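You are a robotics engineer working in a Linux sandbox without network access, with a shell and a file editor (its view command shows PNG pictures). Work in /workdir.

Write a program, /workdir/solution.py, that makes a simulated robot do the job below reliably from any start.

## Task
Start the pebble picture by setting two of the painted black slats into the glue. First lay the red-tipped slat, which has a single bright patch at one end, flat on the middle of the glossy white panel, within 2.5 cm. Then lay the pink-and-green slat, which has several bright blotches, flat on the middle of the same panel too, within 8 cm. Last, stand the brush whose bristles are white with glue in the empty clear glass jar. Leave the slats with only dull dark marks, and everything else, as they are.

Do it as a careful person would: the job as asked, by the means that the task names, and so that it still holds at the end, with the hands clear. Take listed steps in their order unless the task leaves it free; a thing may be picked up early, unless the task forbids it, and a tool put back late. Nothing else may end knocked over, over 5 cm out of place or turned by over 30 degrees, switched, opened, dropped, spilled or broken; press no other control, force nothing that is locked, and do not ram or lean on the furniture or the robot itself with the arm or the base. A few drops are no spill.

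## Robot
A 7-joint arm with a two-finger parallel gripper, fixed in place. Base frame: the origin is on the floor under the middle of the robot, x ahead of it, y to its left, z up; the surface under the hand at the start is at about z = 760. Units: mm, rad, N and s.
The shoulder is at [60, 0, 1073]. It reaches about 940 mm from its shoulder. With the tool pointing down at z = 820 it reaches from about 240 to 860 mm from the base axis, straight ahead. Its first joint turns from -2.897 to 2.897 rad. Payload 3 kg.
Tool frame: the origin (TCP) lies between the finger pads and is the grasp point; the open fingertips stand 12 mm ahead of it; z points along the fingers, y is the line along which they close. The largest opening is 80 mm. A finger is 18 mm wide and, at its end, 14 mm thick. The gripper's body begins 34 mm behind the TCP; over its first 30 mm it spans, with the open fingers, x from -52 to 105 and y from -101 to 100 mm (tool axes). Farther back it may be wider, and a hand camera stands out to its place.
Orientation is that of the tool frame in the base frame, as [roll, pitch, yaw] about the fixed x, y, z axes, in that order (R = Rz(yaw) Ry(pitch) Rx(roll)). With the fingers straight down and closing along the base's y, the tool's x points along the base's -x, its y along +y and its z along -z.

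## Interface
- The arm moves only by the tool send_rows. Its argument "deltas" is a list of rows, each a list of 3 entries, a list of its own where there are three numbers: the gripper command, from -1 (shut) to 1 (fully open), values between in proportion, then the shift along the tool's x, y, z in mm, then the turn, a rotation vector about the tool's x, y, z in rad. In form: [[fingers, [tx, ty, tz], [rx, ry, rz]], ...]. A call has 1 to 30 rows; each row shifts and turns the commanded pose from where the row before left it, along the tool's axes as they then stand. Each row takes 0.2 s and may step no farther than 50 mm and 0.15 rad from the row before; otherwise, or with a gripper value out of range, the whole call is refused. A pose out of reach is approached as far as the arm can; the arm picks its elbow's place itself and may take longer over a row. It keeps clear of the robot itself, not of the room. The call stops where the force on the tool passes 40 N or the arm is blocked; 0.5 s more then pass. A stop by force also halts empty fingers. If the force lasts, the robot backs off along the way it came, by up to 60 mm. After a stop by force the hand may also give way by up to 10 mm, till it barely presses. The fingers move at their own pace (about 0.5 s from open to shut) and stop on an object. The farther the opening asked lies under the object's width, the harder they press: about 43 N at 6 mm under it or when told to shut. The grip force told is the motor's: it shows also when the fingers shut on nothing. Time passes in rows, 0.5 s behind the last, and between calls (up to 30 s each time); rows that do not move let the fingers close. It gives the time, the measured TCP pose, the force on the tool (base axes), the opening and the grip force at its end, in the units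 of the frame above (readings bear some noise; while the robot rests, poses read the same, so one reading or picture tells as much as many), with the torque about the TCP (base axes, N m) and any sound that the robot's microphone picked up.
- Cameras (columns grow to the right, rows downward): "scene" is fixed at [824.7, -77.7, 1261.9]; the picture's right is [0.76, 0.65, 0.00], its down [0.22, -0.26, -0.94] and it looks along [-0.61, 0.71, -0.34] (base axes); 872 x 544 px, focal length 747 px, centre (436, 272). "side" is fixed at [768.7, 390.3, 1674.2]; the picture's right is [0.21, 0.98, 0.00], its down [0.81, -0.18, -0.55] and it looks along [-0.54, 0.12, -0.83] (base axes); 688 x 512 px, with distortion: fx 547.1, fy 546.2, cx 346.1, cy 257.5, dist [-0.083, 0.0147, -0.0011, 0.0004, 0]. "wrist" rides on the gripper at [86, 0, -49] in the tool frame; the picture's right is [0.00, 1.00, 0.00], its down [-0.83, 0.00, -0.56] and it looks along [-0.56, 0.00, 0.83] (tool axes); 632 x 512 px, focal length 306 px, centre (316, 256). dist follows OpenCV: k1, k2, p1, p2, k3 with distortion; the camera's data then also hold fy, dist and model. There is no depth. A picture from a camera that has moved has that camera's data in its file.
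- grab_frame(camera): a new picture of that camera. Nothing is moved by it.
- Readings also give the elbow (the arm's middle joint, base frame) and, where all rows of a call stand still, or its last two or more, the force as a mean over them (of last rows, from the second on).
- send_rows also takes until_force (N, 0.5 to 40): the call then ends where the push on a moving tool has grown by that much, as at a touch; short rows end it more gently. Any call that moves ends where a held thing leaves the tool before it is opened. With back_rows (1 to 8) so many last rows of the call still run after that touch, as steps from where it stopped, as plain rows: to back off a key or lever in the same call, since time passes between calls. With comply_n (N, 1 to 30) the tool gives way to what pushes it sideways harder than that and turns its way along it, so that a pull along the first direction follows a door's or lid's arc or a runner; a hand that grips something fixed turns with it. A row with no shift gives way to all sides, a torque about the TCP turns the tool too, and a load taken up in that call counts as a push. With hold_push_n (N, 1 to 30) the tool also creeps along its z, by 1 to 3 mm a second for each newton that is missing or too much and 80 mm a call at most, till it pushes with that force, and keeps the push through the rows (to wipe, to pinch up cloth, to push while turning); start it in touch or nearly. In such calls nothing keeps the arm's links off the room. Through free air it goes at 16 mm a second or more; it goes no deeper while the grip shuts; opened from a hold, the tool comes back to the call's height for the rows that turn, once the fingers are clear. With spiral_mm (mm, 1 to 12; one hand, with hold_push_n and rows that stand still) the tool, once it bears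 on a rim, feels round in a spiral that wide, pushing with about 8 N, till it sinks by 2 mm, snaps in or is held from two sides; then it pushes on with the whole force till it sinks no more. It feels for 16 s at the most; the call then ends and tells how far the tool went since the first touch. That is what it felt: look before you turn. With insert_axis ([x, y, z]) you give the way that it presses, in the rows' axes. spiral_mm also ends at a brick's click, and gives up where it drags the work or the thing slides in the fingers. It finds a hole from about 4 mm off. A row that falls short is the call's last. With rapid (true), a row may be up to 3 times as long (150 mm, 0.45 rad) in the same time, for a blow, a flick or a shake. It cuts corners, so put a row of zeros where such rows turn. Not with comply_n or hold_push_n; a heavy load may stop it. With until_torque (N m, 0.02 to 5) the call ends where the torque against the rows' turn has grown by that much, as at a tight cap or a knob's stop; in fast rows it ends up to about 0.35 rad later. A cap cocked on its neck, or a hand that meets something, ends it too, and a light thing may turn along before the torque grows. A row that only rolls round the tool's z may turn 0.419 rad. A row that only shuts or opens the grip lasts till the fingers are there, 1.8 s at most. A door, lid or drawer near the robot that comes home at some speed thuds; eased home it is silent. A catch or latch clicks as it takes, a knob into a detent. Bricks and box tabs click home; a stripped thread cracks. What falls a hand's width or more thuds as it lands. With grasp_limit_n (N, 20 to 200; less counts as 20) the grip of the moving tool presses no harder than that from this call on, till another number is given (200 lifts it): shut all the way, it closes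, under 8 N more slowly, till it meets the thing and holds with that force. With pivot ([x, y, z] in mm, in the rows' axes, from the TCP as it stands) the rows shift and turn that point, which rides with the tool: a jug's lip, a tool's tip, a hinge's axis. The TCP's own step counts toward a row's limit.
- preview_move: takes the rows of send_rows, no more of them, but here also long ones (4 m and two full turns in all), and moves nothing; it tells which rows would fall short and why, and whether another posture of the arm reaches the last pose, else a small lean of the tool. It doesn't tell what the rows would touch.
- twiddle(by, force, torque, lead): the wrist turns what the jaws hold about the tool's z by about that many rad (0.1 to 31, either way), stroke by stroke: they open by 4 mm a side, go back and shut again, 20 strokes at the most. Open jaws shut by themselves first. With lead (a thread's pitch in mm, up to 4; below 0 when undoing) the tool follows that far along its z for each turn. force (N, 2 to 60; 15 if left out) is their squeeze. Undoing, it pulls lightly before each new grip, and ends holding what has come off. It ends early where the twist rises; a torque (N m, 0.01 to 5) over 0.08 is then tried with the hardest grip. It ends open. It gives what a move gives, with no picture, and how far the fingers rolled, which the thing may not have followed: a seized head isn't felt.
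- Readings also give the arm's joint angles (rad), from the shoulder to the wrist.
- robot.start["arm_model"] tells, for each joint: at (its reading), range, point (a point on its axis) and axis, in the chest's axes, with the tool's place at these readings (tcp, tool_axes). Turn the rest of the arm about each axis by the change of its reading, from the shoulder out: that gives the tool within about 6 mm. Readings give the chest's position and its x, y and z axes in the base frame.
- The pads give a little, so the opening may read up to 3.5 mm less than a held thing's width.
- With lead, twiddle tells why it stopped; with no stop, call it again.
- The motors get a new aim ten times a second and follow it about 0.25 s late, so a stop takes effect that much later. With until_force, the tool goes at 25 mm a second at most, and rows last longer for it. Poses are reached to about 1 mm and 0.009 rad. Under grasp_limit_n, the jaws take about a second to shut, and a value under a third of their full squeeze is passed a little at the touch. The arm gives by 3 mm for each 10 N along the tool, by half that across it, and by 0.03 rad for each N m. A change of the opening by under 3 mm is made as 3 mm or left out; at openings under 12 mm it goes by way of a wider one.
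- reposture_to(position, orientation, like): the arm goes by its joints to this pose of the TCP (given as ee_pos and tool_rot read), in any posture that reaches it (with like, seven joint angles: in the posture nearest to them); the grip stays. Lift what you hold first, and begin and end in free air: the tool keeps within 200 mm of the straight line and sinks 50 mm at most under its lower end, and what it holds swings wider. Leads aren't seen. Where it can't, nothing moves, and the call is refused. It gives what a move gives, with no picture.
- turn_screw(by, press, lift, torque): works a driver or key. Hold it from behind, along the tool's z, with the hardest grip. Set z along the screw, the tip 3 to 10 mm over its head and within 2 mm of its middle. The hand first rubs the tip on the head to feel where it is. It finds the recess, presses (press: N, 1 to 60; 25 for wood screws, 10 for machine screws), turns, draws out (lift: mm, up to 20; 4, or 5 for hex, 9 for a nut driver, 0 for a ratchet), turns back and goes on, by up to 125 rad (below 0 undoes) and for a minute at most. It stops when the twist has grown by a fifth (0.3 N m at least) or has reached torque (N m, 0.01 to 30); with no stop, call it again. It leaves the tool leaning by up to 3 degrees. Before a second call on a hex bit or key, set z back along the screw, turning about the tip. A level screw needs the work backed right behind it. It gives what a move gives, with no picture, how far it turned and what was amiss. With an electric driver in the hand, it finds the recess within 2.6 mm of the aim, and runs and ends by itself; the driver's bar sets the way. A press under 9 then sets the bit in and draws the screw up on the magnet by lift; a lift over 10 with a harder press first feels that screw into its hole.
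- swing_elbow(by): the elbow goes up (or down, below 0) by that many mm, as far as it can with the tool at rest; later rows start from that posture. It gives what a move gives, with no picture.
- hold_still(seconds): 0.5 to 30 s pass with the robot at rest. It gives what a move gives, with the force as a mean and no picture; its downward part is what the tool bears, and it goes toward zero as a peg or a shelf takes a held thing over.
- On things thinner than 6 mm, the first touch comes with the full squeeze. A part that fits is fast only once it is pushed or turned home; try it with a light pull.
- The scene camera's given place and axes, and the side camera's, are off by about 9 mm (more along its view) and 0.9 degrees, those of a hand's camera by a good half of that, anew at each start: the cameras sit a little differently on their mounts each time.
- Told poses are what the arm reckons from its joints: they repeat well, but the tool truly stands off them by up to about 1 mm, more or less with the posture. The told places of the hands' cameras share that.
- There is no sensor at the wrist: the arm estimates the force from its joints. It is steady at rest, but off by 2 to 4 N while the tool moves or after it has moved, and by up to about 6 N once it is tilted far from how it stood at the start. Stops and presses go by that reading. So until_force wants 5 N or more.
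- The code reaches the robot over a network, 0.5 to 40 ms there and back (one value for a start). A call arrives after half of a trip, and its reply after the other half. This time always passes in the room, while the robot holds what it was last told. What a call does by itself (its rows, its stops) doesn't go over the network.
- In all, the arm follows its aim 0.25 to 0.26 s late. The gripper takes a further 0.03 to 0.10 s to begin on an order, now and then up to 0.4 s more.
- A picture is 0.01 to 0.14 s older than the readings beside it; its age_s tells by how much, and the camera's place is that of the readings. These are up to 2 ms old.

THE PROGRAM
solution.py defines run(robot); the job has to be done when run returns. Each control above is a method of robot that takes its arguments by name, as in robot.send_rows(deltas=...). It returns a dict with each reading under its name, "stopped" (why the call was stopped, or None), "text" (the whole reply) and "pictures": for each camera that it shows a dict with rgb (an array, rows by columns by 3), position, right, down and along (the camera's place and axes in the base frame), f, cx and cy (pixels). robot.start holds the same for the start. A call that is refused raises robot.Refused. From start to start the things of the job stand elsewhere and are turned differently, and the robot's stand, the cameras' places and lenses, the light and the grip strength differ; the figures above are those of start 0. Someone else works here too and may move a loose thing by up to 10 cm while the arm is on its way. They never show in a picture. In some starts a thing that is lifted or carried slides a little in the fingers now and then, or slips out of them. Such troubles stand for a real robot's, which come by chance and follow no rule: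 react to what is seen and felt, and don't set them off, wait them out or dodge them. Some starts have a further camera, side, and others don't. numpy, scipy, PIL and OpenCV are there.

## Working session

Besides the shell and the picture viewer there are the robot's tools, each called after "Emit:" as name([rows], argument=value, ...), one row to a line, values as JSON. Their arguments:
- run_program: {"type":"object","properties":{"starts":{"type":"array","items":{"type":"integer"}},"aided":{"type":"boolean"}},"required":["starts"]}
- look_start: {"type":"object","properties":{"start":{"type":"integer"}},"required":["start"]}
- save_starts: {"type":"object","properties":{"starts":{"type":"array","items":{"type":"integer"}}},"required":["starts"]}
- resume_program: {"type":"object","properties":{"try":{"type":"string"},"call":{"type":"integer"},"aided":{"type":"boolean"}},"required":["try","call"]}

Start 0 reads:
clock: 0.0
ee_pos: [-3.2, 520.3, 1072.4]
tool_rot: [-3.141, 0.0, 3.141]
force: [0.0, 0.0, 0.0]
ft_torque: [0.0, 0.0, 0.0]
gripper_width: 80.0
gripper_force: 0.0
joint angles: [0.372, -0.244, 1.257, 2.142, 0.262, 1.091, 1.496]
elbow: [-17.0, 53.9, 1385.9]
chest position: [0.1, 0.1, 1073.1]
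chest axes: [[1.0, 0.0, 0.0], [0.0, 1.0, 0.0], [0.0, 0.0, 1.0]]
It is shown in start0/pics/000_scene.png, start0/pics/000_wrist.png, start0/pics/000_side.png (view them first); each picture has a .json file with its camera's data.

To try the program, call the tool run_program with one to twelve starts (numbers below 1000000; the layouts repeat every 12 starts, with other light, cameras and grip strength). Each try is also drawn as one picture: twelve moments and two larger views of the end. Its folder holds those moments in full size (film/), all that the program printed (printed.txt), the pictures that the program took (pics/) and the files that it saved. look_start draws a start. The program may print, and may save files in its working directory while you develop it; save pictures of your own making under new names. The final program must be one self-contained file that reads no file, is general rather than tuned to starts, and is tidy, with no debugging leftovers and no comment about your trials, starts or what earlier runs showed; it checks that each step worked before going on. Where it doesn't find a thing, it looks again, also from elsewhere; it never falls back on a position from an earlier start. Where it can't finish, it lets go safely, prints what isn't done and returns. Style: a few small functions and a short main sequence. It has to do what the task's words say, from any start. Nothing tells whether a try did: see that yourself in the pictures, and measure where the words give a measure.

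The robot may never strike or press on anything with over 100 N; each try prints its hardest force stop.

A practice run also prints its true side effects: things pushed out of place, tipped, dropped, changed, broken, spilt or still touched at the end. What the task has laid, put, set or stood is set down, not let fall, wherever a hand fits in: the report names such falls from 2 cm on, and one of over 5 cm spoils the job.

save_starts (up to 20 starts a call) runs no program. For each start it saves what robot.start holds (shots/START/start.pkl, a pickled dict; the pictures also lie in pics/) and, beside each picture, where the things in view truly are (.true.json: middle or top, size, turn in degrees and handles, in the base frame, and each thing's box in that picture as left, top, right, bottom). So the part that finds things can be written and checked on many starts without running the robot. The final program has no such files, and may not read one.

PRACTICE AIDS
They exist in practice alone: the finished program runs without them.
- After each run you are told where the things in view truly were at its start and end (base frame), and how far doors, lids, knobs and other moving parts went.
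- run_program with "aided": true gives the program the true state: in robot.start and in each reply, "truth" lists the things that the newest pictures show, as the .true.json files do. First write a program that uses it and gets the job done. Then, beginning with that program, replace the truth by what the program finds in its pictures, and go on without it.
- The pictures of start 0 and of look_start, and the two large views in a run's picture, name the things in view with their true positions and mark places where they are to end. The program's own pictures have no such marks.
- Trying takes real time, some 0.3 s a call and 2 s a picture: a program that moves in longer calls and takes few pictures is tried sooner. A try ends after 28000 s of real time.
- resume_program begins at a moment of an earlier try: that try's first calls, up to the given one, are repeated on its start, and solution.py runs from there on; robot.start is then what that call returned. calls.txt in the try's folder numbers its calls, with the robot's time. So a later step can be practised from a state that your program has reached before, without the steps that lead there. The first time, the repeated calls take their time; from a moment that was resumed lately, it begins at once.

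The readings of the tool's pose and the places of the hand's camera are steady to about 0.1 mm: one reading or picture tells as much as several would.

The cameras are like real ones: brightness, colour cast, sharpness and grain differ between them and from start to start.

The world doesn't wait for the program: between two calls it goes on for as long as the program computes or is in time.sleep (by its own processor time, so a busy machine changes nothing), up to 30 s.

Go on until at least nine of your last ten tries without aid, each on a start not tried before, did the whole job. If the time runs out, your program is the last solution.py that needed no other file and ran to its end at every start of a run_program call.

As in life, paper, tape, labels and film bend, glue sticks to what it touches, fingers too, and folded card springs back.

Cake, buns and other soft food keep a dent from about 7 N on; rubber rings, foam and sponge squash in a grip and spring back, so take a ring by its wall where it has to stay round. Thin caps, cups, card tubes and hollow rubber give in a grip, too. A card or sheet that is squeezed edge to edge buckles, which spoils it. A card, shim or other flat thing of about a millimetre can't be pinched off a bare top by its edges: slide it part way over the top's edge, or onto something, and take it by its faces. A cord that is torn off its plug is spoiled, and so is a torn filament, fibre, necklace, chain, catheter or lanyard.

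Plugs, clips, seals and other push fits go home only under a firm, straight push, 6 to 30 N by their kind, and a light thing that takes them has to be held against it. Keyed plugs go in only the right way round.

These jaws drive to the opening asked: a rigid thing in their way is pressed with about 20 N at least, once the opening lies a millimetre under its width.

```bash
cd /workdir; ls -laR . | head -50; cat start0/pics/*.json; nproc; python3 -V
```

```text
.:
total 16
drwxr-xr-x  4 agent agent 4096 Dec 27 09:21 .
drwxr-xr-x 22 root  root  4096 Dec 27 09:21 ..
drwxr-xr-x  2 agent agent 4096 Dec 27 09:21 pics
drwxr-xr-x  3 agent agent 4096 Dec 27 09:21 start0

./pics:
total 8
drwxr-xr-x 2 agent agent 4096 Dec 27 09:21 .
drwxr-xr-x 4 agent agent 4096 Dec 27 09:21 ..

./start0:
total 12
drwxr-xr-x 3 agent agent 4096 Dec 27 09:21 .
drwxr-xr-x 4 agent agent 4096 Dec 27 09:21 ..
drwxr-xr-x 2 agent agent 4096 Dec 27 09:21 pics

./start0/pics:
total 1524
drwxr-xr-x 2 agent agent   4096 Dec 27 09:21 .
drwxr-xr-x 3 agent agent   4096 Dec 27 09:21 ..
-rw-r--r-- 1 agent agent    195 Jan  1  1970 000_scene.json
-rw-r--r-- 1 agent agent 567318 Jan  1  1970 000_scene.png
-rw-r--r-- 1 agent agent    273 Jan  1  1970 000_side.json
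-rw-r--r-- 1 agent agent 482280 Jan  1  1970 000_side.png
-rw-r--r-- 1 agent agent    191 Jan  1  1970 000_wrist.json
-rw-r--r-- 1 agent agent 484677 Jan  1  1970 000_wrist.png
{"position": [824.7, -77.7, 1261.9], "right": [0.7585, 0.6517, 0.0], "down": [0.2239, -0.2605, -0.9391], "along": [-0.6121, 0.7123, -0.3435], "f": 747.3, "cx": 436.0, "cy": 272.0, "age_s": 0.078}{"position": [768.7, 390.3, 1674.2], "right": [0.2121, 0.9773, 0.0], "down": [0.8148, -0.1768, -0.5521], "along": [-0.5395, 0.1171, -0.8338], "f": 547.1, "cx": 346.1, "cy": 257.5, "fy": 546.2, "dist": [-0.083, 0.0147, -0.0011, 0.0004, 0], "model": "radial", "age_s": 0.084}{"position": [-90.1, 519.8, 1121.8], "right": [-0.0012, 1.0, -0.0001], "down": [0.8271, 0.001, 0.562], "along": [0.562, 0.0006, -0.8271], "f": 306.3, "cx": 316.0, "cy": 256.0, "age_s": 0.045}2
Python 3.13.15
```

View /workdir/start0/pics/000_scene.png

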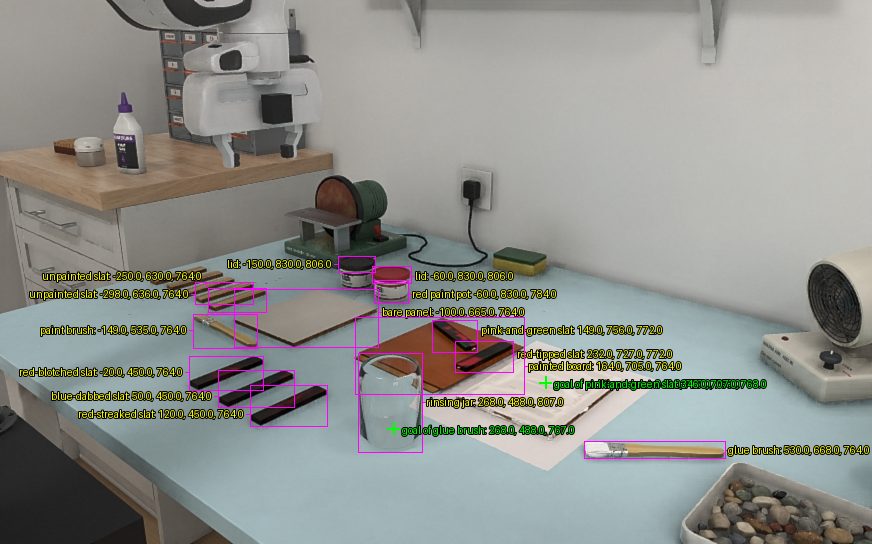

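View /workdir/start0/pics/000_wrist.png

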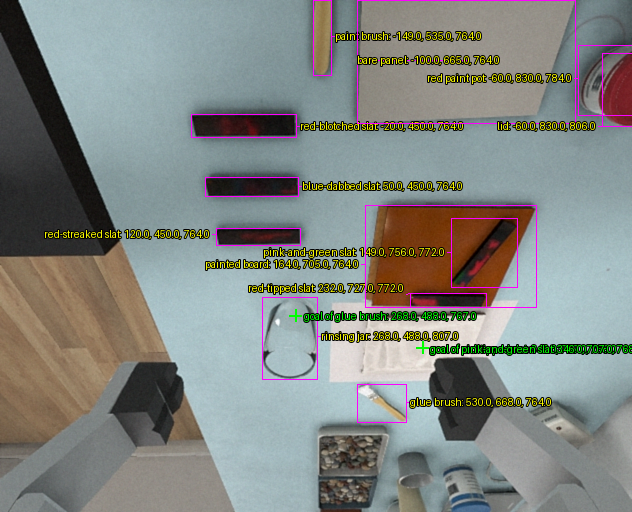

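View /workdir/start0/pics/000_side.png

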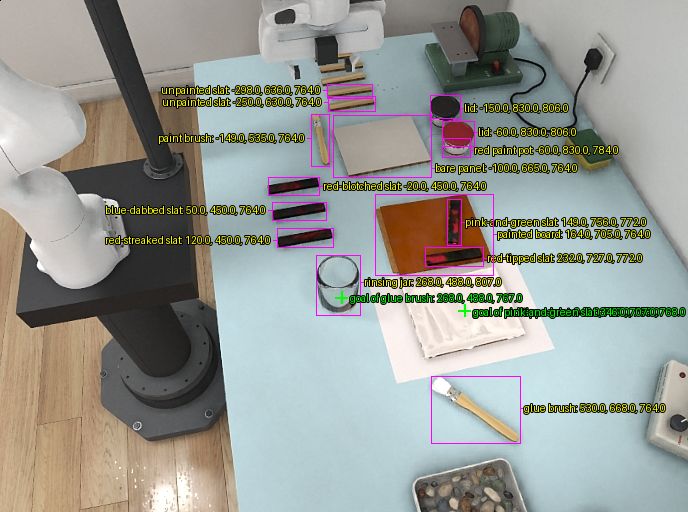

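Emit:
save_starts(starts=[0,1,2,3,4,5,6,7,8,9,10,11,12,13,14,15,16,17,18,19])

```text
shots/0: start.pkl, pics/000_scene.true.json, pics/000_wrist.true.json, pics/000_side.true.json
shots/1: start.pkl, pics/000_scene.true.json, pics/000_wrist.true.json, pics/000_side.true.json
shots/2: start.pkl, pics/000_scene.true.json, pics/000_wrist.true.json, pics/000_side.true.json
shots/3: start.pkl, pics/000_scene.true.json, pics/000_wrist.true.json, pics/000_side.true.json
shots/4: start.pkl, pics/000_scene.true.json, pics/000_wrist.true.json, pics/000_side.true.json
shots/5: start.pkl, pics/000_scene.true.json, pics/000_wrist.true.json, pics/000_side.true.json
shots/6: start.pkl, pics/000_scene.true.json, pics/000_wrist.true.json, pics/000_side.true.json
shots/7: start.pkl, pics/000_scene.true.json, pics/000_wrist.true.json, pics/000_side.true.json
shots/8: start.pkl, pics/000_scene.true.json, pics/000_wrist.true.json, pics/000_side.true.json
shots/9: start.pkl, pics/000_scene.true.json, pics/000_wrist.true.json, pics/000_side.true.json
shots/10: start.pkl, pics/000_scene.true.json, pics/000_wrist.true.json, pics/000_side.true.json
shots/11: start.pkl, pics/000_scene.true.json, pics/000_wrist.true.json, pics/000_side.true.json
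shots/12: start.pkl, pics/000_scene.true.json, pics/000_wrist.true.json, pics/000_side.true.json
shots/13: start.pkl, pics/000_scene.true.json, pics/000_wrist.true.json, pics/000_side.true.json
shots/14: start.pkl, pics/000_scene.true.json, pics/000_wrist.true.json, pics/000_side.true.json
shots/15: start.pkl, pics/000_scene.true.json, pics/000_wrist.true.json, pics/000_side.true.json
shots/16: start.pkl, pics/000_scene.true.json, pics/000_wrist.true.json, pics/000_side.true.json
shots/17: start.pkl, pics/000_scene.true.json, pics/000_wrist.true.json, pics/000_side.true.json
shots/18: start.pkl, pics/000_scene.true.json, pics/000_wrist.true.json, pics/000_side.true.json
shots/19: start.pkl, pics/000_scene.true.json, pics/000_wrist.true.json, pics/000_side.true.json
```

```bash
cd /workdir; ls -R shots/0; cat shots/0/pics/000_side.true.json; echo; python3 -c "
import pickle,pprint
s=pickle.load(open('shots/0/start.pkl','rb'))
for k,v in s.items():
    if k=='pictures':
        for c,p in v.items(): print(c,{a:(b if a!='rgb' else b.shape) for a,b in p.items()})
    else: print(k,v)
"; pip list 2>/dev/null
```

```text
shots/0:
pics
start.pkl

shots/0/pics:
000_scene.json
000_scene.png
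000_scene.true.json
000_side.json
000_side.png
000_side.true.json
000_wrist.json
000_wrist.png
000_wrist.true.json
{"time_s": 0.0, "things": [{"name": "red-tipped slat", "centre": [232.0, 727.0, 772.0], "size": [22.0, 110.0, 8.0], "yaw": -2.0, "tilt": 0, "foot_top_z": [768.0, 776.0], "box": [425, 247, 483, 266]}, {"name": "glued panel", "top": [346.0, 707.0, 768.0], "size": [144.0, 186.0], "yaw": 2.0}, {"name": "pink-and-green slat", "centre": [149.0, 756.0, 772.0], "size": [21.0, 110.0, 8.0], "yaw": 68.0, "tilt": 0, "foot_top_z": [768.0, 776.0], "box": [447, 199, 461, 245]}, {"name": "glue brush", "centre": [530.0, 668.0, 764.0], "size": [165.0, 24.0, 9.0], "yaw": -141.0, "tilt": 0, "foot_top_z": [759.0, 769.0], "box": [431, 376, 520, 443]}, {"name": "rinsing jar", "centre": [268.0, 488.0, 807.0], "size": [76.0, 75.0, 95.0], "yaw": -120.0, "tilt": 0, "foot_top_z": [760.0, 855.0], "box": [316, 255, 360, 315]}, {"name": "red-blotched slat", "centre": [-20.0, 450.0, 764.0], "size": [21.0, 110.0, 8.0], "yaw": 0.0, "tilt": 0, "foot_top_z": [760.0, 768.0], "box": [268, 177, 319, 195]}, {"name": "blue-dabbed slat", "centre": [50.0, 450.0, 764.0], "size": [21.0, 110.0, 8.0], "yaw": 0.0, "tilt": 0, "foot_top_z": [760.0, 768.0], "box": [272, 202, 326, 220]}, {"name": "red-streaked slat", "centre": [120.0, 450.0, 764.0], "size": [22.0, 110.0, 8.0], "yaw": 0.0, "tilt": 0, "foot_top_z": [760.0, 768.0], "box": [277, 228, 333, 247]}, {"name": "paint brush", "centre": [-149.0, 535.0, 764.0], "size": [165.0, 19.0, 9.0], "yaw": 178.0, "tilt": 0, "foot_top_z": [759.0, 769.0], "box": [311, 114, 329, 166]}, {"name": "bare panel", "centre": [-100.0, 665.0, 764.0], "size": [149.0, 191.0, 8.0], "yaw": 2.0, "tilt": 0, "foot_top_z": [760.0, 768.0], "box": [333, 115, 431, 177]}, {"name": "painted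 board", "centre": [164.0, 705.0, 764.0], "size": [170.0, 200.0, 8.0], "yaw": -1.0, "tilt": 0, "foot_top_z": [760.0, 768.0], "box": [375, 194, 493, 275]}, {"name": "unpainted slat", "centre": [-250.0, 630.0, 764.0], "size": [22.0, 110.0, 8.0], "yaw": 1.0, "tilt": 0, "foot_top_z": [760.0, 768.0], "box": [328, 96, 375, 111]}, {"name": "lid", "centre": [-60.0, 830.0, 806.0], "size": [72.0, 72.0, 10.0], "yaw": 0.0, "tilt": 0, "foot_top_z": [801.0, 811.0], "box": [442, 121, 474, 146]}, {"name": "red paint pot", "centre": [-60.0, 830.0, 784.0], "size": [64.0, 64.0, 47.0], "yaw": 0.0, "tilt": 0, "foot_top_z": [760.0, 807.0], "box": [442, 138, 470, 157]}, {"name": "lid", "centre": [-150.0, 830.0, 806.0], "size": [72.0, 72.0, 10.0], "yaw": 0.0, "tilt": 0, "foot_top_z": [801.0, 811.0], "box": [430, 95, 460, 118]}, {"name": "unpainted slat", "centre": [-298.0, 636.0, 764.0], "size": [22.0, 110.0, 8.0], "yaw": 0.0, "tilt": 0, "foot_top_z": [760.0, 768.0], "box": [327, 84, 372, 98]}]}
stopped None
text clock: 0.0
ee_pos: [-3.2, 520.3, 1072.4]
tool_rot: [-3.141, 0.0, 3.141]
force: [0.0, 0.0, 0.0]
ft_torque: [0.0, 0.0, 0.0]
gripper_width: 80.0
gripper_force: 0.0
joint angles: [0.372, -0.244, 1.257, 2.142, 0.262, 1.091, 1.496]
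elbow: [-17.0, 53.9, 1385.9]
chest position: [0.1, 0.1, 1073.1]
chest axes: [[1.0, 0.0, 0.0], [0.0, 1.0, 0.0], [0.0, 0.0, 1.0]]
clock 0.0
ee_pos [-3.2, 520.3, 1072.4]
tool_rot [-3.141, 0.0, 3.141]
force [0.0, 0.0, 0.0]
ft_torque [0.0, 0.0, 0.0]
gripper_width 80.0
gripper_force 0.0
joint angles [0.372, -0.244, 1.257, 2.142, 0.262, 1.091, 1.496]
elbow [-17.0, 53.9, 1385.9]
chest position [0.1, 0.1, 1073.1]
chest axes [[1.0, 0.0, 0.0], [0.0, 1.0, 0.0], [0.0, 0.0, 1.0]]
scene {'position': array([ 824.7,  -77.7, 1261.9]), 'right': array([0.7585, 0.6517, 0.    ]), 'down': array([ 0.2239, -0.2605, -0.9391]), 'along': array([-0.6121,  0.7123, -0.3435]), 'f': 747.3, 'cx': 436.0, 'cy': 272.0, 'age_s': 0.078, 'rgb': (544, 872, 3)}
wrist {'position': array([ -90.1,  519.8, 1121.8]), 'right': array([-1.2e-03,  1.0e+00, -1.0e-04]), 'down': array([0.8271, 0.001 , 0.562 ]), 'along': array([ 5.620e-01,  6.000e-04, -8.271e-01]), 'f': 306.3, 'cx': 316.0, 'cy': 256.0, 'age_s': 0.045, 'rgb': (512, 632, 3)}
side {'position': array([ 768.7,  390.3, 1674.2]), 'right': array([0.2121, 0.9773, 0.    ]), 'down': array([ 0.8148, -0.1768, -0.5521]), 'along': array([-0.5395,  0.1171, -0.8338]), 'f': 547.1, 'cx': 346.1, 'cy': 257.5, 'fy': 546.2, 'dist': array([-0.083 ,  0.0147, -0.0011,  0.0004,  0.    ]), 'model': 'radial', 'age_s': 0.084, 'rgb': (512, 688, 3)}
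arm_model {'at': [0.37176, -0.24435, 1.25681, 2.14152, 0.26162, 1.09101, 1.49575], 'range': [[-2.86234, 2.86234], [-1.72788, 1.72788], [-2.86234, 2.86234], [0.10472, 3.03687], [-2.86234, 2.86234], [-0.57596, 3.12414], [-3.64774, 2.07694]], 'point': [[60.0, 0.0, 0.0], [60.0, 0.0, 0.0], [-11.2, -27.8, 306.6], [-16.7, 54.3, 312.8], [-9.9, 432.3, 206.4], [-9.9, 432.3, 206.4], [-3.3, 520.1, 99.4]], 'axis': [[0.0, 0.0, 1.0], [-0.3632, 0.9317, 0.0], [-0.2255, -0.0879, 0.9703], [-0.972, -0.0473, -0.2301], [0.0661, 0.8848, -0.4612], [-0.9972, 0.0741, -0.0007], [0.0008, 0.0004, -1.0]], 'slides': [False, False, False, False, False, False, False], 'tcp': [-3.2, 520.2, -0.6], 'tool_axes': [[-1.0, -0.0008, -0.0008], [-0.0008, 1.0, 0.0004], [0.0008, 0.0004, -1.0]]}
```

```bash
cd /workdir; cat > sheet.py <<'E'
import pickle,sys,numpy as np,cv2
from PIL import Image
def sheet(ids,cam,out,cols=2):
    ims=[]
    for i in ids:
        s=pickle.load(open(f'shots/{i}/start.pkl','rb'))
        im=s['pictures'][cam]['rgb'].copy() if cam in s['pictures'] else np.zeros((10,10,3),np.uint8)
        cv2.putText(im,str(i),(5,25),0,1,(255,255,0),2)
        ims.append(im)
    H=max(i.shape[0] for i in ims);W=max(i.shape[1] for i in ims)
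    rows=(len(ims)+cols-1)//cols
    S=np.zeros((H*rows,W*cols,3),np.uint8)
    for k,im in enumerate(ims):
        S[k//cols*H:k//cols*H+im.shape[0],k%cols*W:k%cols*W+im.shape[1]]=im
    Image.fromarray(S).save(out)
if __name__=='__main__':
    sheet(range(0,6),'scene','/tmp/a.png');sheet(range(6,12),'scene','/tmp/b.png')
    sheet(range(0,12),'wrist','/tmp/c.png',3)
E
python3 sheet.py; python3 -c "
import pickle,json,glob
for i in range(20):
    s=pickle.load(open(f'shots/{i}/start.pkl','rb'))
    print(i,s['ee_pos'],s['tool_rot'],s['joint angles'],s['chest position'],[(c,p['rgb'].shape[:2],p['f'],p['position'].tolist(),p.get('model')) for c,p in s['pictures'].items()])
    T={}
    for f in glob.glob(f'shots/{i}/pics/*.true.json'):
        for t in json.load(open(f))['things']: T[t['name']]=t
    if i<14:
      for n in sorted(T):
        if n in('lid','unpainted slat','red paint pot'):continue
        t=T[n];print('    ',n,t.get('centre',t.get('top')),t['size'],t['yaw'])
"
```

```text
0 [-3.2, 520.3, 1072.4] [-3.141, 0.0, 3.141] [0.372, -0.244, 1.257, 2.142, 0.262, 1.091, 1.496] [0.1, 0.1, 1073.1] [('scene', (544, 872), 747.3, [824.7, -77.7, 1261.9], None), ('wrist', (512, 632), 306.3, [-90.1, 519.8, 1121.8], None), ('side', (512, 688), 547.1, [768.7, 390.3, 1674.2], 'radial')]
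     bare panel [-100.0, 665.0, 764.0] [149.0, 191.0, 8.0] 2.0
     blue-dabbed slat [50.0, 450.0, 764.0] [21.0, 110.0, 8.0] 0.0
     glue brush [530.0, 668.0, 764.0] [165.0, 24.0, 9.0] -141.0
     glued panel [346.0, 707.0, 768.0] [144.0, 186.0] 2.0
     paint brush [-149.0, 535.0, 764.0] [165.0, 19.0, 9.0] 178.0
     painted board [164.0, 705.0, 764.0] [170.0, 200.0, 8.0] -1.0
     pink-and-green slat [149.0, 756.0, 772.0] [21.0, 110.0, 8.0] 68.0
     red-blotched slat [-20.0, 450.0, 764.0] [21.0, 110.0, 8.0] 0.0
     red-streaked slat [120.0, 450.0, 764.0] [22.0, 110.0, 8.0] 0.0
     red-tipped slat [232.0, 727.0, 772.0] [22.0, 110.0, 8.0] -2.0
     rinsing jar [268.0, 488.0, 807.0] [76.0, 75.0, 95.0] -120.0
1 [-19.7, 373.5, 1157.7] [3.141, 0.0, 3.142] [1.189, -0.642, 0.473, 2.384, 0.284, 1.353, 1.515] [-0.1, -0.0, 1073.0] [('scene', (544, 872), 747.3, [-450.4, 217.7, 1309.6], None), ('wrist', (512, 632), 306.3, [-106.6, 373.9, 1207.0], None), ('side', (512, 688), 451.0, [861.9, 721.6, 1652.0], 'radial')]
     blue-dabbed slat [0.0, 450.0, 764.0] [21.0, 110.0, 8.0] 0.0
     glue brush [436.0, 791.0, 764.0] [165.0, 24.0, 9.0] -106.0
     glued panel [296.0, 707.0, 768.0] [144.0, 186.0] 2.0
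     pink-and-green slat [88.0, 732.0, 772.0] [21.0, 110.0, 8.0] 0.0
     red-blotched slat [-70.0, 450.0, 764.0] [21.0, 110.0, 8.0] 0.0
     red-streaked slat [70.0, 450.0, 764.0] [22.0, 110.0, 8.0] 0.0
     red-tipped slat [157.0, 753.0, 772.0] [22.0, 110.0, 8.0] -2.0
     rinsing jar [628.0, 340.0, 807.0] [76.0, 75.0, 95.0] 68.0
2 [50.7, 456.3, 1146.3] [3.141, 0.0, 3.142] [1.054, -0.367, 0.473, 2.217, 0.173, 1.257, 1.447] [-0.0, -0.1, 1073.1] [('scene', (544, 872), 747.3, [845.6, -48.6, 1194.4], None), ('wrist', (512, 632), 306.3, [-34.8, 456.0, 1195.8], None), ('side', (512, 688), 560.4, [-371.8, 803.2, 1377.1], 'radial')]
     blue-dabbed slat [0.0, 450.0, 764.0] [21.0, 110.0, 8.0] 0.0
     glue brush [492.0, 630.0, 764.0] [165.0, 24.0, 9.0] 56.0
     glued panel [303.0, 686.0, 768.0] [144.0, 186.0] -174.0
     pink-and-green slat [117.0, 728.0, 772.0] [21.0, 110.0, 8.0] 178.0
     red-blotched slat [-70.0, 450.0, 764.0] [21.0, 110.0, 8.0] 0.0
     red-streaked slat [70.0, 450.0, 764.0] [22.0, 110.0, 8.0] 0.0
     red-tipped slat [161.0, 754.0, 772.0] [22.0, 110.0, 8.0] -2.0
     rinsing jar [270.0, 446.0, 807.0] [76.0, 75.0, 95.0] 0.0
3 [-104.5, 400.0, 1072.7] [-3.14, 0.0, -3.142] [1.761, -0.353, 0.187, 2.435, 0.075, 1.056, 1.901] [0.0, 0.1, 1073.1] [('scene', (544, 872), 747.3, [-601.1, 1011.5, 1135.5], None), ('wrist', (512, 632), 306.3, [-189.9, 400.4, 1122.1], None), ('side', (512, 688), 606.9, [582.1, 55.8, 1683.1], 'radial')]
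     bare panel [-150.0, 665.0, 764.0] [149.0, 191.0, 8.0] 2.0
     blue-dabbed slat [0.0, 450.0, 764.0] [21.0, 110.0, 8.0] 0.0
     glue brush [240.0, 521.0, 764.0] [165.0, 24.0, 9.0] -152.0
     glued panel [334.0, 798.0, 768.0] [144.0, 186.0] -99.0
     paint brush [-199.0, 535.0, 764.0] [165.0, 19.0, 9.0] 178.0
     pink-and-green slat [64.0, 737.0, 772.0] [21.0, 110.0, 8.0] 36.0
     red-blotched slat [-70.0, 450.0, 764.0] [21.0, 110.0, 8.0] 0.0
     red-streaked slat [70.0, 450.0, 764.0] [22.0, 110.0, 8.0] 0.0
     red-tipped slat [144.0, 760.0, 772.0] [22.0, 110.0, 8.0] -2.0
     rinsing jar [410.0, 377.0, 807.0] [76.0, 75.0, 95.0] -78.0
4 [466.1, 289.8, 1110.5] [-3.142, 0.0, 3.141] [0.588, -0.175, 0.03, 2.164, 0.005, 1.15, 0.616] [0.1, 0.1, 1072.9] [('scene', (544, 872), 683.6, [-548.9, 808.4, 1290.9], None), ('wrist', (512, 632), 306.3, [379.8, 290.7, 1159.7], None), ('side', (512, 688), 629.8, [1018.2, 755.7, 1906.3], 'radial')]
     chipped pebble [540.0, 556.0, 768.0] [17.0, 14.0, 8.0] -159.0
     glue brush [436.0, 778.0, 764.0] [165.0, 24.0, 9.0] -167.0
     glued panel [246.0, 707.0, 768.0] [144.0, 186.0] 2.0
     pink-and-green slat [27.0, 727.0, 772.0] [21.0, 110.0, 8.0] 5.0
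     red-tipped slat [114.0, 718.0, 772.0] [22.0, 110.0, 8.0] -2.0
     rinsing jar [324.0, 477.0, 807.0] [76.0, 75.0, 95.0] 7.0
     round pebble [556.0, 550.0, 769.0] [21.0, 15.0, 10.0] 61.0
     small veined angular pebble [530.0, 565.0, 767.0] [9.0, 9.0, 6.0] 112.0
     small veined round pebble [587.0, 549.0, 767.0] [13.0, 11.0, 6.0] 10.0
     speckled round pebble [573.0, 550.0, 767.0] [18.0, 13.0, 7.0] -52.0
     veined round pebble [540.0, 541.0, 767.0] [15.0, 11.0, 6.0] 156.0
5 [405.6, 325.5, 1163.2] [-3.142, 0.0, 3.141] [0.744, -0.271, 0.012, 2.128, 0.003, 1.285, 0.754] [0.1, -0.0, 1073.0] [('scene', (544, 872), 747.3, [-575.0, 256.7, 1235.9], None), ('wrist', (512, 632), 306.3, [319.9, 326.2, 1212.4], None), ('side', (512, 688), 629.8, [1260.6, 372.8, 1774.1], 'radial')]
     glue brush [486.0, 563.0, 764.0] [165.0, 24.0, 9.0] 64.0
     glued panel [400.0, 789.0, 768.0] [144.0, 186.0] -63.0
     pink-and-green slat [137.0, 716.0, 772.0] [21.0, 110.0, 8.0] -71.0
     red-tipped slat [225.0, 700.0, 772.0] [22.0, 110.0, 8.0] -2.0
     rinsing jar [472.0, 367.0, 807.0] [76.0, 75.0, 95.0] 179.0
6 [152.6, 340.7, 1105.1] [3.14, 0.001, 3.14] [1.286, -0.642, 0.017, 2.587, 0.009, 1.194, 1.299] [0.0, 0.0, 1072.9] [('scene', (544, 872), 662.5, [-408.2, 1008.2, 1108.2], None), ('wrist', (512, 632), 306.3, [65.9, 341.1, 1154.1], None), ('side', (512, 688), 581.0, [828.3, 267.4, 1536.9], 'radial')]
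     blue-dabbed slat [-50.0, 450.0, 764.0] [21.0, 110.0, 8.0] 0.0
     glue brush [368.0, 519.0, 764.0] [165.0, 24.0, 9.0] -30.0
     glued panel [246.0, 707.0, 768.0] [144.0, 186.0] 2.0
     pink-and-green slat [30.0, 704.0, 772.0] [21.0, 110.0, 8.0] 59.0
     red-blotched slat [-120.0, 450.0, 764.0] [21.0, 110.0, 8.0] 0.0
     red-streaked slat [20.0, 450.0, 764.0] [22.0, 110.0, 8.0] 0.0
     red-tipped slat [109.0, 702.0, 772.0] [22.0, 110.0, 8.0] -2.0
     rinsing jar [468.0, 352.0, 807.0] [76.0, 75.0, 95.0] 106.0
7 [-13.2, 384.2, 1130.2] [-3.141, -0.002, 3.138] [1.141, -0.611, 0.518, 2.424, 0.304, 1.278, 1.491] [0.0, 0.0, 1073.2] [('scene', (544, 872), 582.8, [972.1, 774.4, 1296.4], None), ('wrist', (512, 632), 306.3, [-99.4, 385.0, 1179.5], None), ('side', (512, 688), 462.8, [449.8, 1051.2, 1558.3], 'radial')]
     blue-dabbed slat [0.0, 450.0, 764.0] [21.0, 110.0, 8.0] 0.0
     glue brush [464.0, 621.0, 764.0] [165.0, 24.0, 9.0] 146.0
     glued panel [296.0, 707.0, 768.0] [144.0, 186.0] 2.0
     paint brush [-199.0, 535.0, 764.0] [165.0, 19.0, 9.0] 178.0
     pink-and-green slat [88.0, 732.0, 772.0] [21.0, 110.0, 8.0] 0.0
     red-blotched slat [-70.0, 450.0, 764.0] [21.0, 110.0, 8.0] 0.0
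     red-streaked slat [70.0, 450.0, 764.0] [22.0, 110.0, 8.0] 0.0
     red-tipped slat [138.0, 738.0, 772.0] [22.0, 110.0, 8.0] -2.0
     rinsing jar [457.0, 417.0, 807.0] [76.0, 75.0, 95.0] 32.0
8 [493.2, -7.0, 1134.9] [-3.138, 0.002, -3.138] [-0.019, -0.389, 0.003, 2.313, -0.002, 1.218, -0.019] [-0.1, 0.0, 1072.9] [('scene', (544, 872), 717.6, [490.4, -542.1, 1300.6], None), ('wrist', (512, 632), 306.3, [407.0, -7.9, 1184.3], None), ('side', (512, 688), 567.0, [257.0, 931.9, 1430.7], 'radial')]
     angular pebble [537.0, -65.0, 769.0] [21.0, 16.0, 11.0] -60.0
     chipped pebble [506.0, -40.0, 768.0] [17.0, 14.0, 8.0] 111.0
     glue brush [662.0, 109.0, 764.0] [165.0, 24.0, 9.0] -5.0
     glued panel [721.0, 237.0, 768.0] [144.0, 186.0] 92.0
     large angular pebble [529.0, -41.0, 771.0] [30.0, 20.0, 15.0] -136.0
     long pebble [552.0, -30.0, 767.0] [16.0, 9.0, 5.0] 14.0
     pink-and-green slat [698.0, 450.0, 772.0] [21.0, 110.0, 8.0] 132.0
     red-tipped slat [682.0, 379.0, 772.0] [22.0, 110.0, 8.0] -92.0
     rinsing jar [343.0, 358.0, 807.0] [76.0, 75.0, 95.0] 86.0
     round pebble [500.0, -56.0, 769.0] [21.0, 15.0, 10.0] -29.0
     small long pebble [500.0, -28.0, 766.0] [11.0, 6.0, 4.0] -166.0
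     small veined angular pebble [515.0, -30.0, 767.0] [9.0, 9.0, 6.0] 22.0
     small veined round pebble [490.0, -64.0, 766.0] [10.0, 8.0, 5.0] -67.0
     speckled round pebble [500.0, -73.0, 767.0] [18.0, 13.0, 7.0] -142.0
     veined angular pebble [519.0, -64.0, 767.0] [20.0, 16.0, 7.0] 40.0
     veined round pebble [491.0, -40.0, 767.0] [15.0, 11.0, 6.0] 66.0
9 [475.6, -60.5, 1098.2] [-3.142, 0.0, 3.142] [-0.117, -0.408, -0.024, 2.424, -0.01, 1.127, -0.136] [-0.1, 0.0, 1073.0] [('scene', (544, 872), 747.3, [486.0, -1061.6, 1285.2], None), ('wrist', (512, 632), 306.3, [390.5, -60.7, 1147.9], None), ('side', (512, 688), 629.8, [1069.1, 980.9, 2008.0], 'radial')]
     bare panel [665.0, 150.0, 764.0] [149.0, 191.0, 8.0] -88.0
     blue-dabbed slat [450.0, 0.0, 764.0] [21.0, 110.0, 8.0] -90.0
     glue brush [547.0, -297.0, 764.0] [165.0, 24.0, 9.0] 104.0
     glued panel [792.0, -341.0, 768.0] [144.0, 186.0] -67.0
     paint brush [535.0, 199.0, 764.0] [165.0, 19.0, 9.0] 88.0
     painted board [705.0, -114.0, 764.0] [170.0, 200.0, 8.0] -91.0
     pink-and-green slat [723.0, -51.0, 772.0] [21.0, 110.0, 8.0] -80.0
     red-blotched slat [450.0, 70.0, 764.0] [21.0, 110.0, 8.0] -90.0
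     red-streaked slat [450.0, -70.0, 764.0] [22.0, 110.0, 8.0] -90.0
     red-tipped slat [751.0, -151.0, 772.0] [22.0, 110.0, 8.0] -92.0
     rinsing jar [437.0, -187.0, 807.0] [76.0, 75.0, 95.0] -66.0
10 [332.1, 312.2, 1127.2] [-3.141, 0.0, -3.14] [0.829, -0.447, 0.023, 2.381, 0.01, 1.208, 0.845] [0.0, 0.0, 1073.0] [('scene', (544, 872), 747.3, [-275.4, 578.9, 1170.1], None), ('wrist', (512, 632), 306.3, [246.2, 312.7, 1176.4], None), ('side', (512, 688), 629.8, [744.2, -518.2, 1938.6], 'radial')]
     blue-dabbed slat [400.0, 550.0, 764.0] [21.0, 110.0, 8.0] -90.0
     glue brush [749.0, 22.0, 764.0] [165.0, 24.0, 9.0] -40.0
     glued panel [734.0, 213.0, 768.0] [144.0, 186.0] -98.0
     pink-and-green slat [654.0, 477.0, 772.0] [21.0, 110.0, 8.0] 177.0
     red-streaked slat [400.0, 480.0, 764.0] [22.0, 110.0, 8.0] -90.0
     red-tipped slat [707.0, 364.0, 772.0] [22.0, 110.0, 8.0] -92.0
     rinsing jar [437.0, 175.0, 807.0] [76.0, 75.0, 95.0] 119.0
11 [359.9, 428.6, 1082.4] [-3.141, -0.002, 3.141] [0.955, -0.08, 0.005, 2.135, 0.002, 1.089, 0.96] [0.1, 0.1, 1073.0] [('scene', (544, 872), 747.3, [-599.7, 489.1, 1146.5], None), ('wrist', (512, 632), 306.3, [273.8, 428.4, 1131.5], None), ('side', (512, 688), 497.0, [894.0, 1008.7, 1471.7], 'radial')]
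     glue brush [441.0, 609.0, 764.0] [165.0, 24.0, 9.0] 13.0
     glued panel [402.0, 834.0, 768.0] [144.0, 186.0] 10.0
     pink-and-green slat [138.0, 782.0, 772.0] [21.0, 110.0, 8.0] 0.0
     red-streaked slat [120.0, 500.0, 764.0] [22.0, 110.0, 8.0] 0.0
     red-tipped slat [195.0, 803.0, 772.0] [22.0, 110.0, 8.0] -2.0
     rinsing jar [485.0, 454.0, 807.0] [76.0, 75.0, 95.0] -90.0
12 [5.7, 504.3, 1127.2] [-3.141, 0.0, -3.142] [0.572, -0.314, 1.005, 2.096, 0.281, 1.232, 1.459] [-0.1, -0.1, 1072.9] [('scene', (544, 872), 591.3, [1090.2, 694.9, 1254.6], None), ('wrist', (512, 632), 306.3, [-79.4, 504.4, 1176.3], None), ('side', (512, 688), 629.8, [703.7, 62.6, 1561.5], 'radial')]
     bare panel [-100.0, 665.0, 764.0] [149.0, 191.0, 8.0] 2.0
     blue-dabbed slat [50.0, 450.0, 764.0] [21.0, 110.0, 8.0] 0.0
     glue brush [530.0, 668.0, 764.0] [165.0, 24.0, 9.0] -141.0
     glued panel [346.0, 707.0, 768.0] [144.0, 186.0] 2.0
     paint brush [-149.0, 535.0, 764.0] [165.0, 19.0, 9.0] 178.0
     painted board [164.0, 705.0, 764.0] [170.0, 200.0, 8.0] -1.0
     pink-and-green slat [149.0, 756.0, 772.0] [21.0, 110.0, 8.0] 68.0
     red-blotched slat [-20.0, 450.0, 764.0] [21.0, 110.0, 8.0] 0.0
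     red-streaked slat [120.0, 450.0, 764.0] [22.0, 110.0, 8.0] 0.0
     red-tipped slat [232.0, 727.0, 772.0] [22.0, 110.0, 8.0] -2.0
     rinsing jar [268.0, 488.0, 807.0] [76.0, 75.0, 95.0] -120.0
13 [299.2, 381.9, 1121.1] [-3.141, 0.0, -3.141] [1.094, -0.33, -0.075, 2.292, -0.026, 1.178, 1.033] [-0.0, -0.0, 1073.1] [('scene', (544, 872), 722.5, [-516.2, 628.5, 1227.2], None), ('wrist', (512, 632), 306.3, [213.6, 381.5, 1170.4], None), ('side', (512, 688), 539.9, [1015.1, 595.1, 1534.4], 'radial')]
     glue brush [436.0, 791.0, 764.0] [165.0, 24.0, 9.0] -106.0
     glued panel [296.0, 707.0, 768.0] [144.0, 186.0] 2.0
     pink-and-green slat [88.0, 732.0, 772.0] [21.0, 110.0, 8.0] 0.0
     red-streaked slat [70.0, 450.0, 764.0] [22.0, 110.0, 8.0] 0.0
     red-tipped slat [157.0, 753.0, 772.0] [22.0, 110.0, 8.0] -2.0
     rinsing jar [628.0, 340.0, 807.0] [76.0, 75.0, 95.0] 68.0
14 [68.3, 385.1, 1101.2] [3.141, 0.0, 3.142] [1.232, -0.548, 0.283, 2.51, 0.159, 1.168, 1.412] [0.0, 0.2, 1073.0] [('scene', (544, 872), 747.3, [764.3, -101.1, 1241.9], None), ('wrist', (512, 632), 306.3, [-18.0, 385.8, 1150.5], None), ('side', (512, 688), 457.3, [685.7, 807.7, 1630.2], 'radial')]
15 [126.3, 469.6, 1082.5] [-3.142, 0.0, -3.141] [1.33, -0.229, 0.096, 2.293, 0.024, 1.075, 1.41] [-0.2, -0.1, 1073.0] [('scene', (544, 872), 747.3, [-609.5, 311.9, 1317.8], None), ('wrist', (512, 632), 306.3, [39.9, 468.9, 1131.5], None), ('side', (512, 688), 544.6, [969.7, 263.7, 1431.1], 'radial')]
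16 [-84.2, 442.6, 1159.5] [3.142, 0.002, -3.14] [1.351, -0.339, 0.471, 2.162, 0.157, 1.288, 1.754] [0.1, -0.3, 1073.0] [('scene', (544, 872), 747.3, [913.5, 84.3, 1337.7], None), ('wrist', (512, 632), 306.3, [-170.5, 441.9, 1208.6], None), ('side', (512, 688), 434.0, [775.7, 705.7, 1657.1], 'radial')]
17 [445.3, 170.0, 1096.5] [3.141, 0.0, -3.141] [0.401, -0.405, 0.014, 2.424, 0.007, 1.122, 0.41] [-0.0, 0.1, 1073.1] [('scene', (544, 872), 724.8, [1173.2, 343.9, 1122.3], None), ('wrist', (512, 632), 306.3, [359.0, 169.1, 1146.2], None), ('side', (512, 688), 629.8, [-620.7, 1048.0, 1718.8], 'radial')]
18 [-85.3, 477.1, 1156.3] [-3.14, -0.002, 3.14] [1.033, -0.274, 0.752, 2.063, 0.195, 1.288, 1.712] [-0.1, 0.1, 1072.9] [('scene', (544, 872), 638.8, [877.3, 976.2, 1106.5], None), ('wrist', (512, 632), 306.3, [-171.6, 476.8, 1206.1], None), ('side', (512, 688), 447.2, [380.4, 973.3, 1632.3], 'radial')]
19 [327.4, 358.0, 1125.4] [-3.142, 0.0, 3.142] [0.913, -0.342, 0.016, 2.293, 0.005, 1.19, 0.925] [0.1, 0.1, 1072.9] [('scene', (544, 872), 721.6, [-492.1, 737.9, 1210.6], None), ('wrist', (512, 632), 306.3, [241.4, 357.3, 1174.9], None), ('side', (512, 688), 496.3, [570.8, 873.3, 1643.2], 'radial')]
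```

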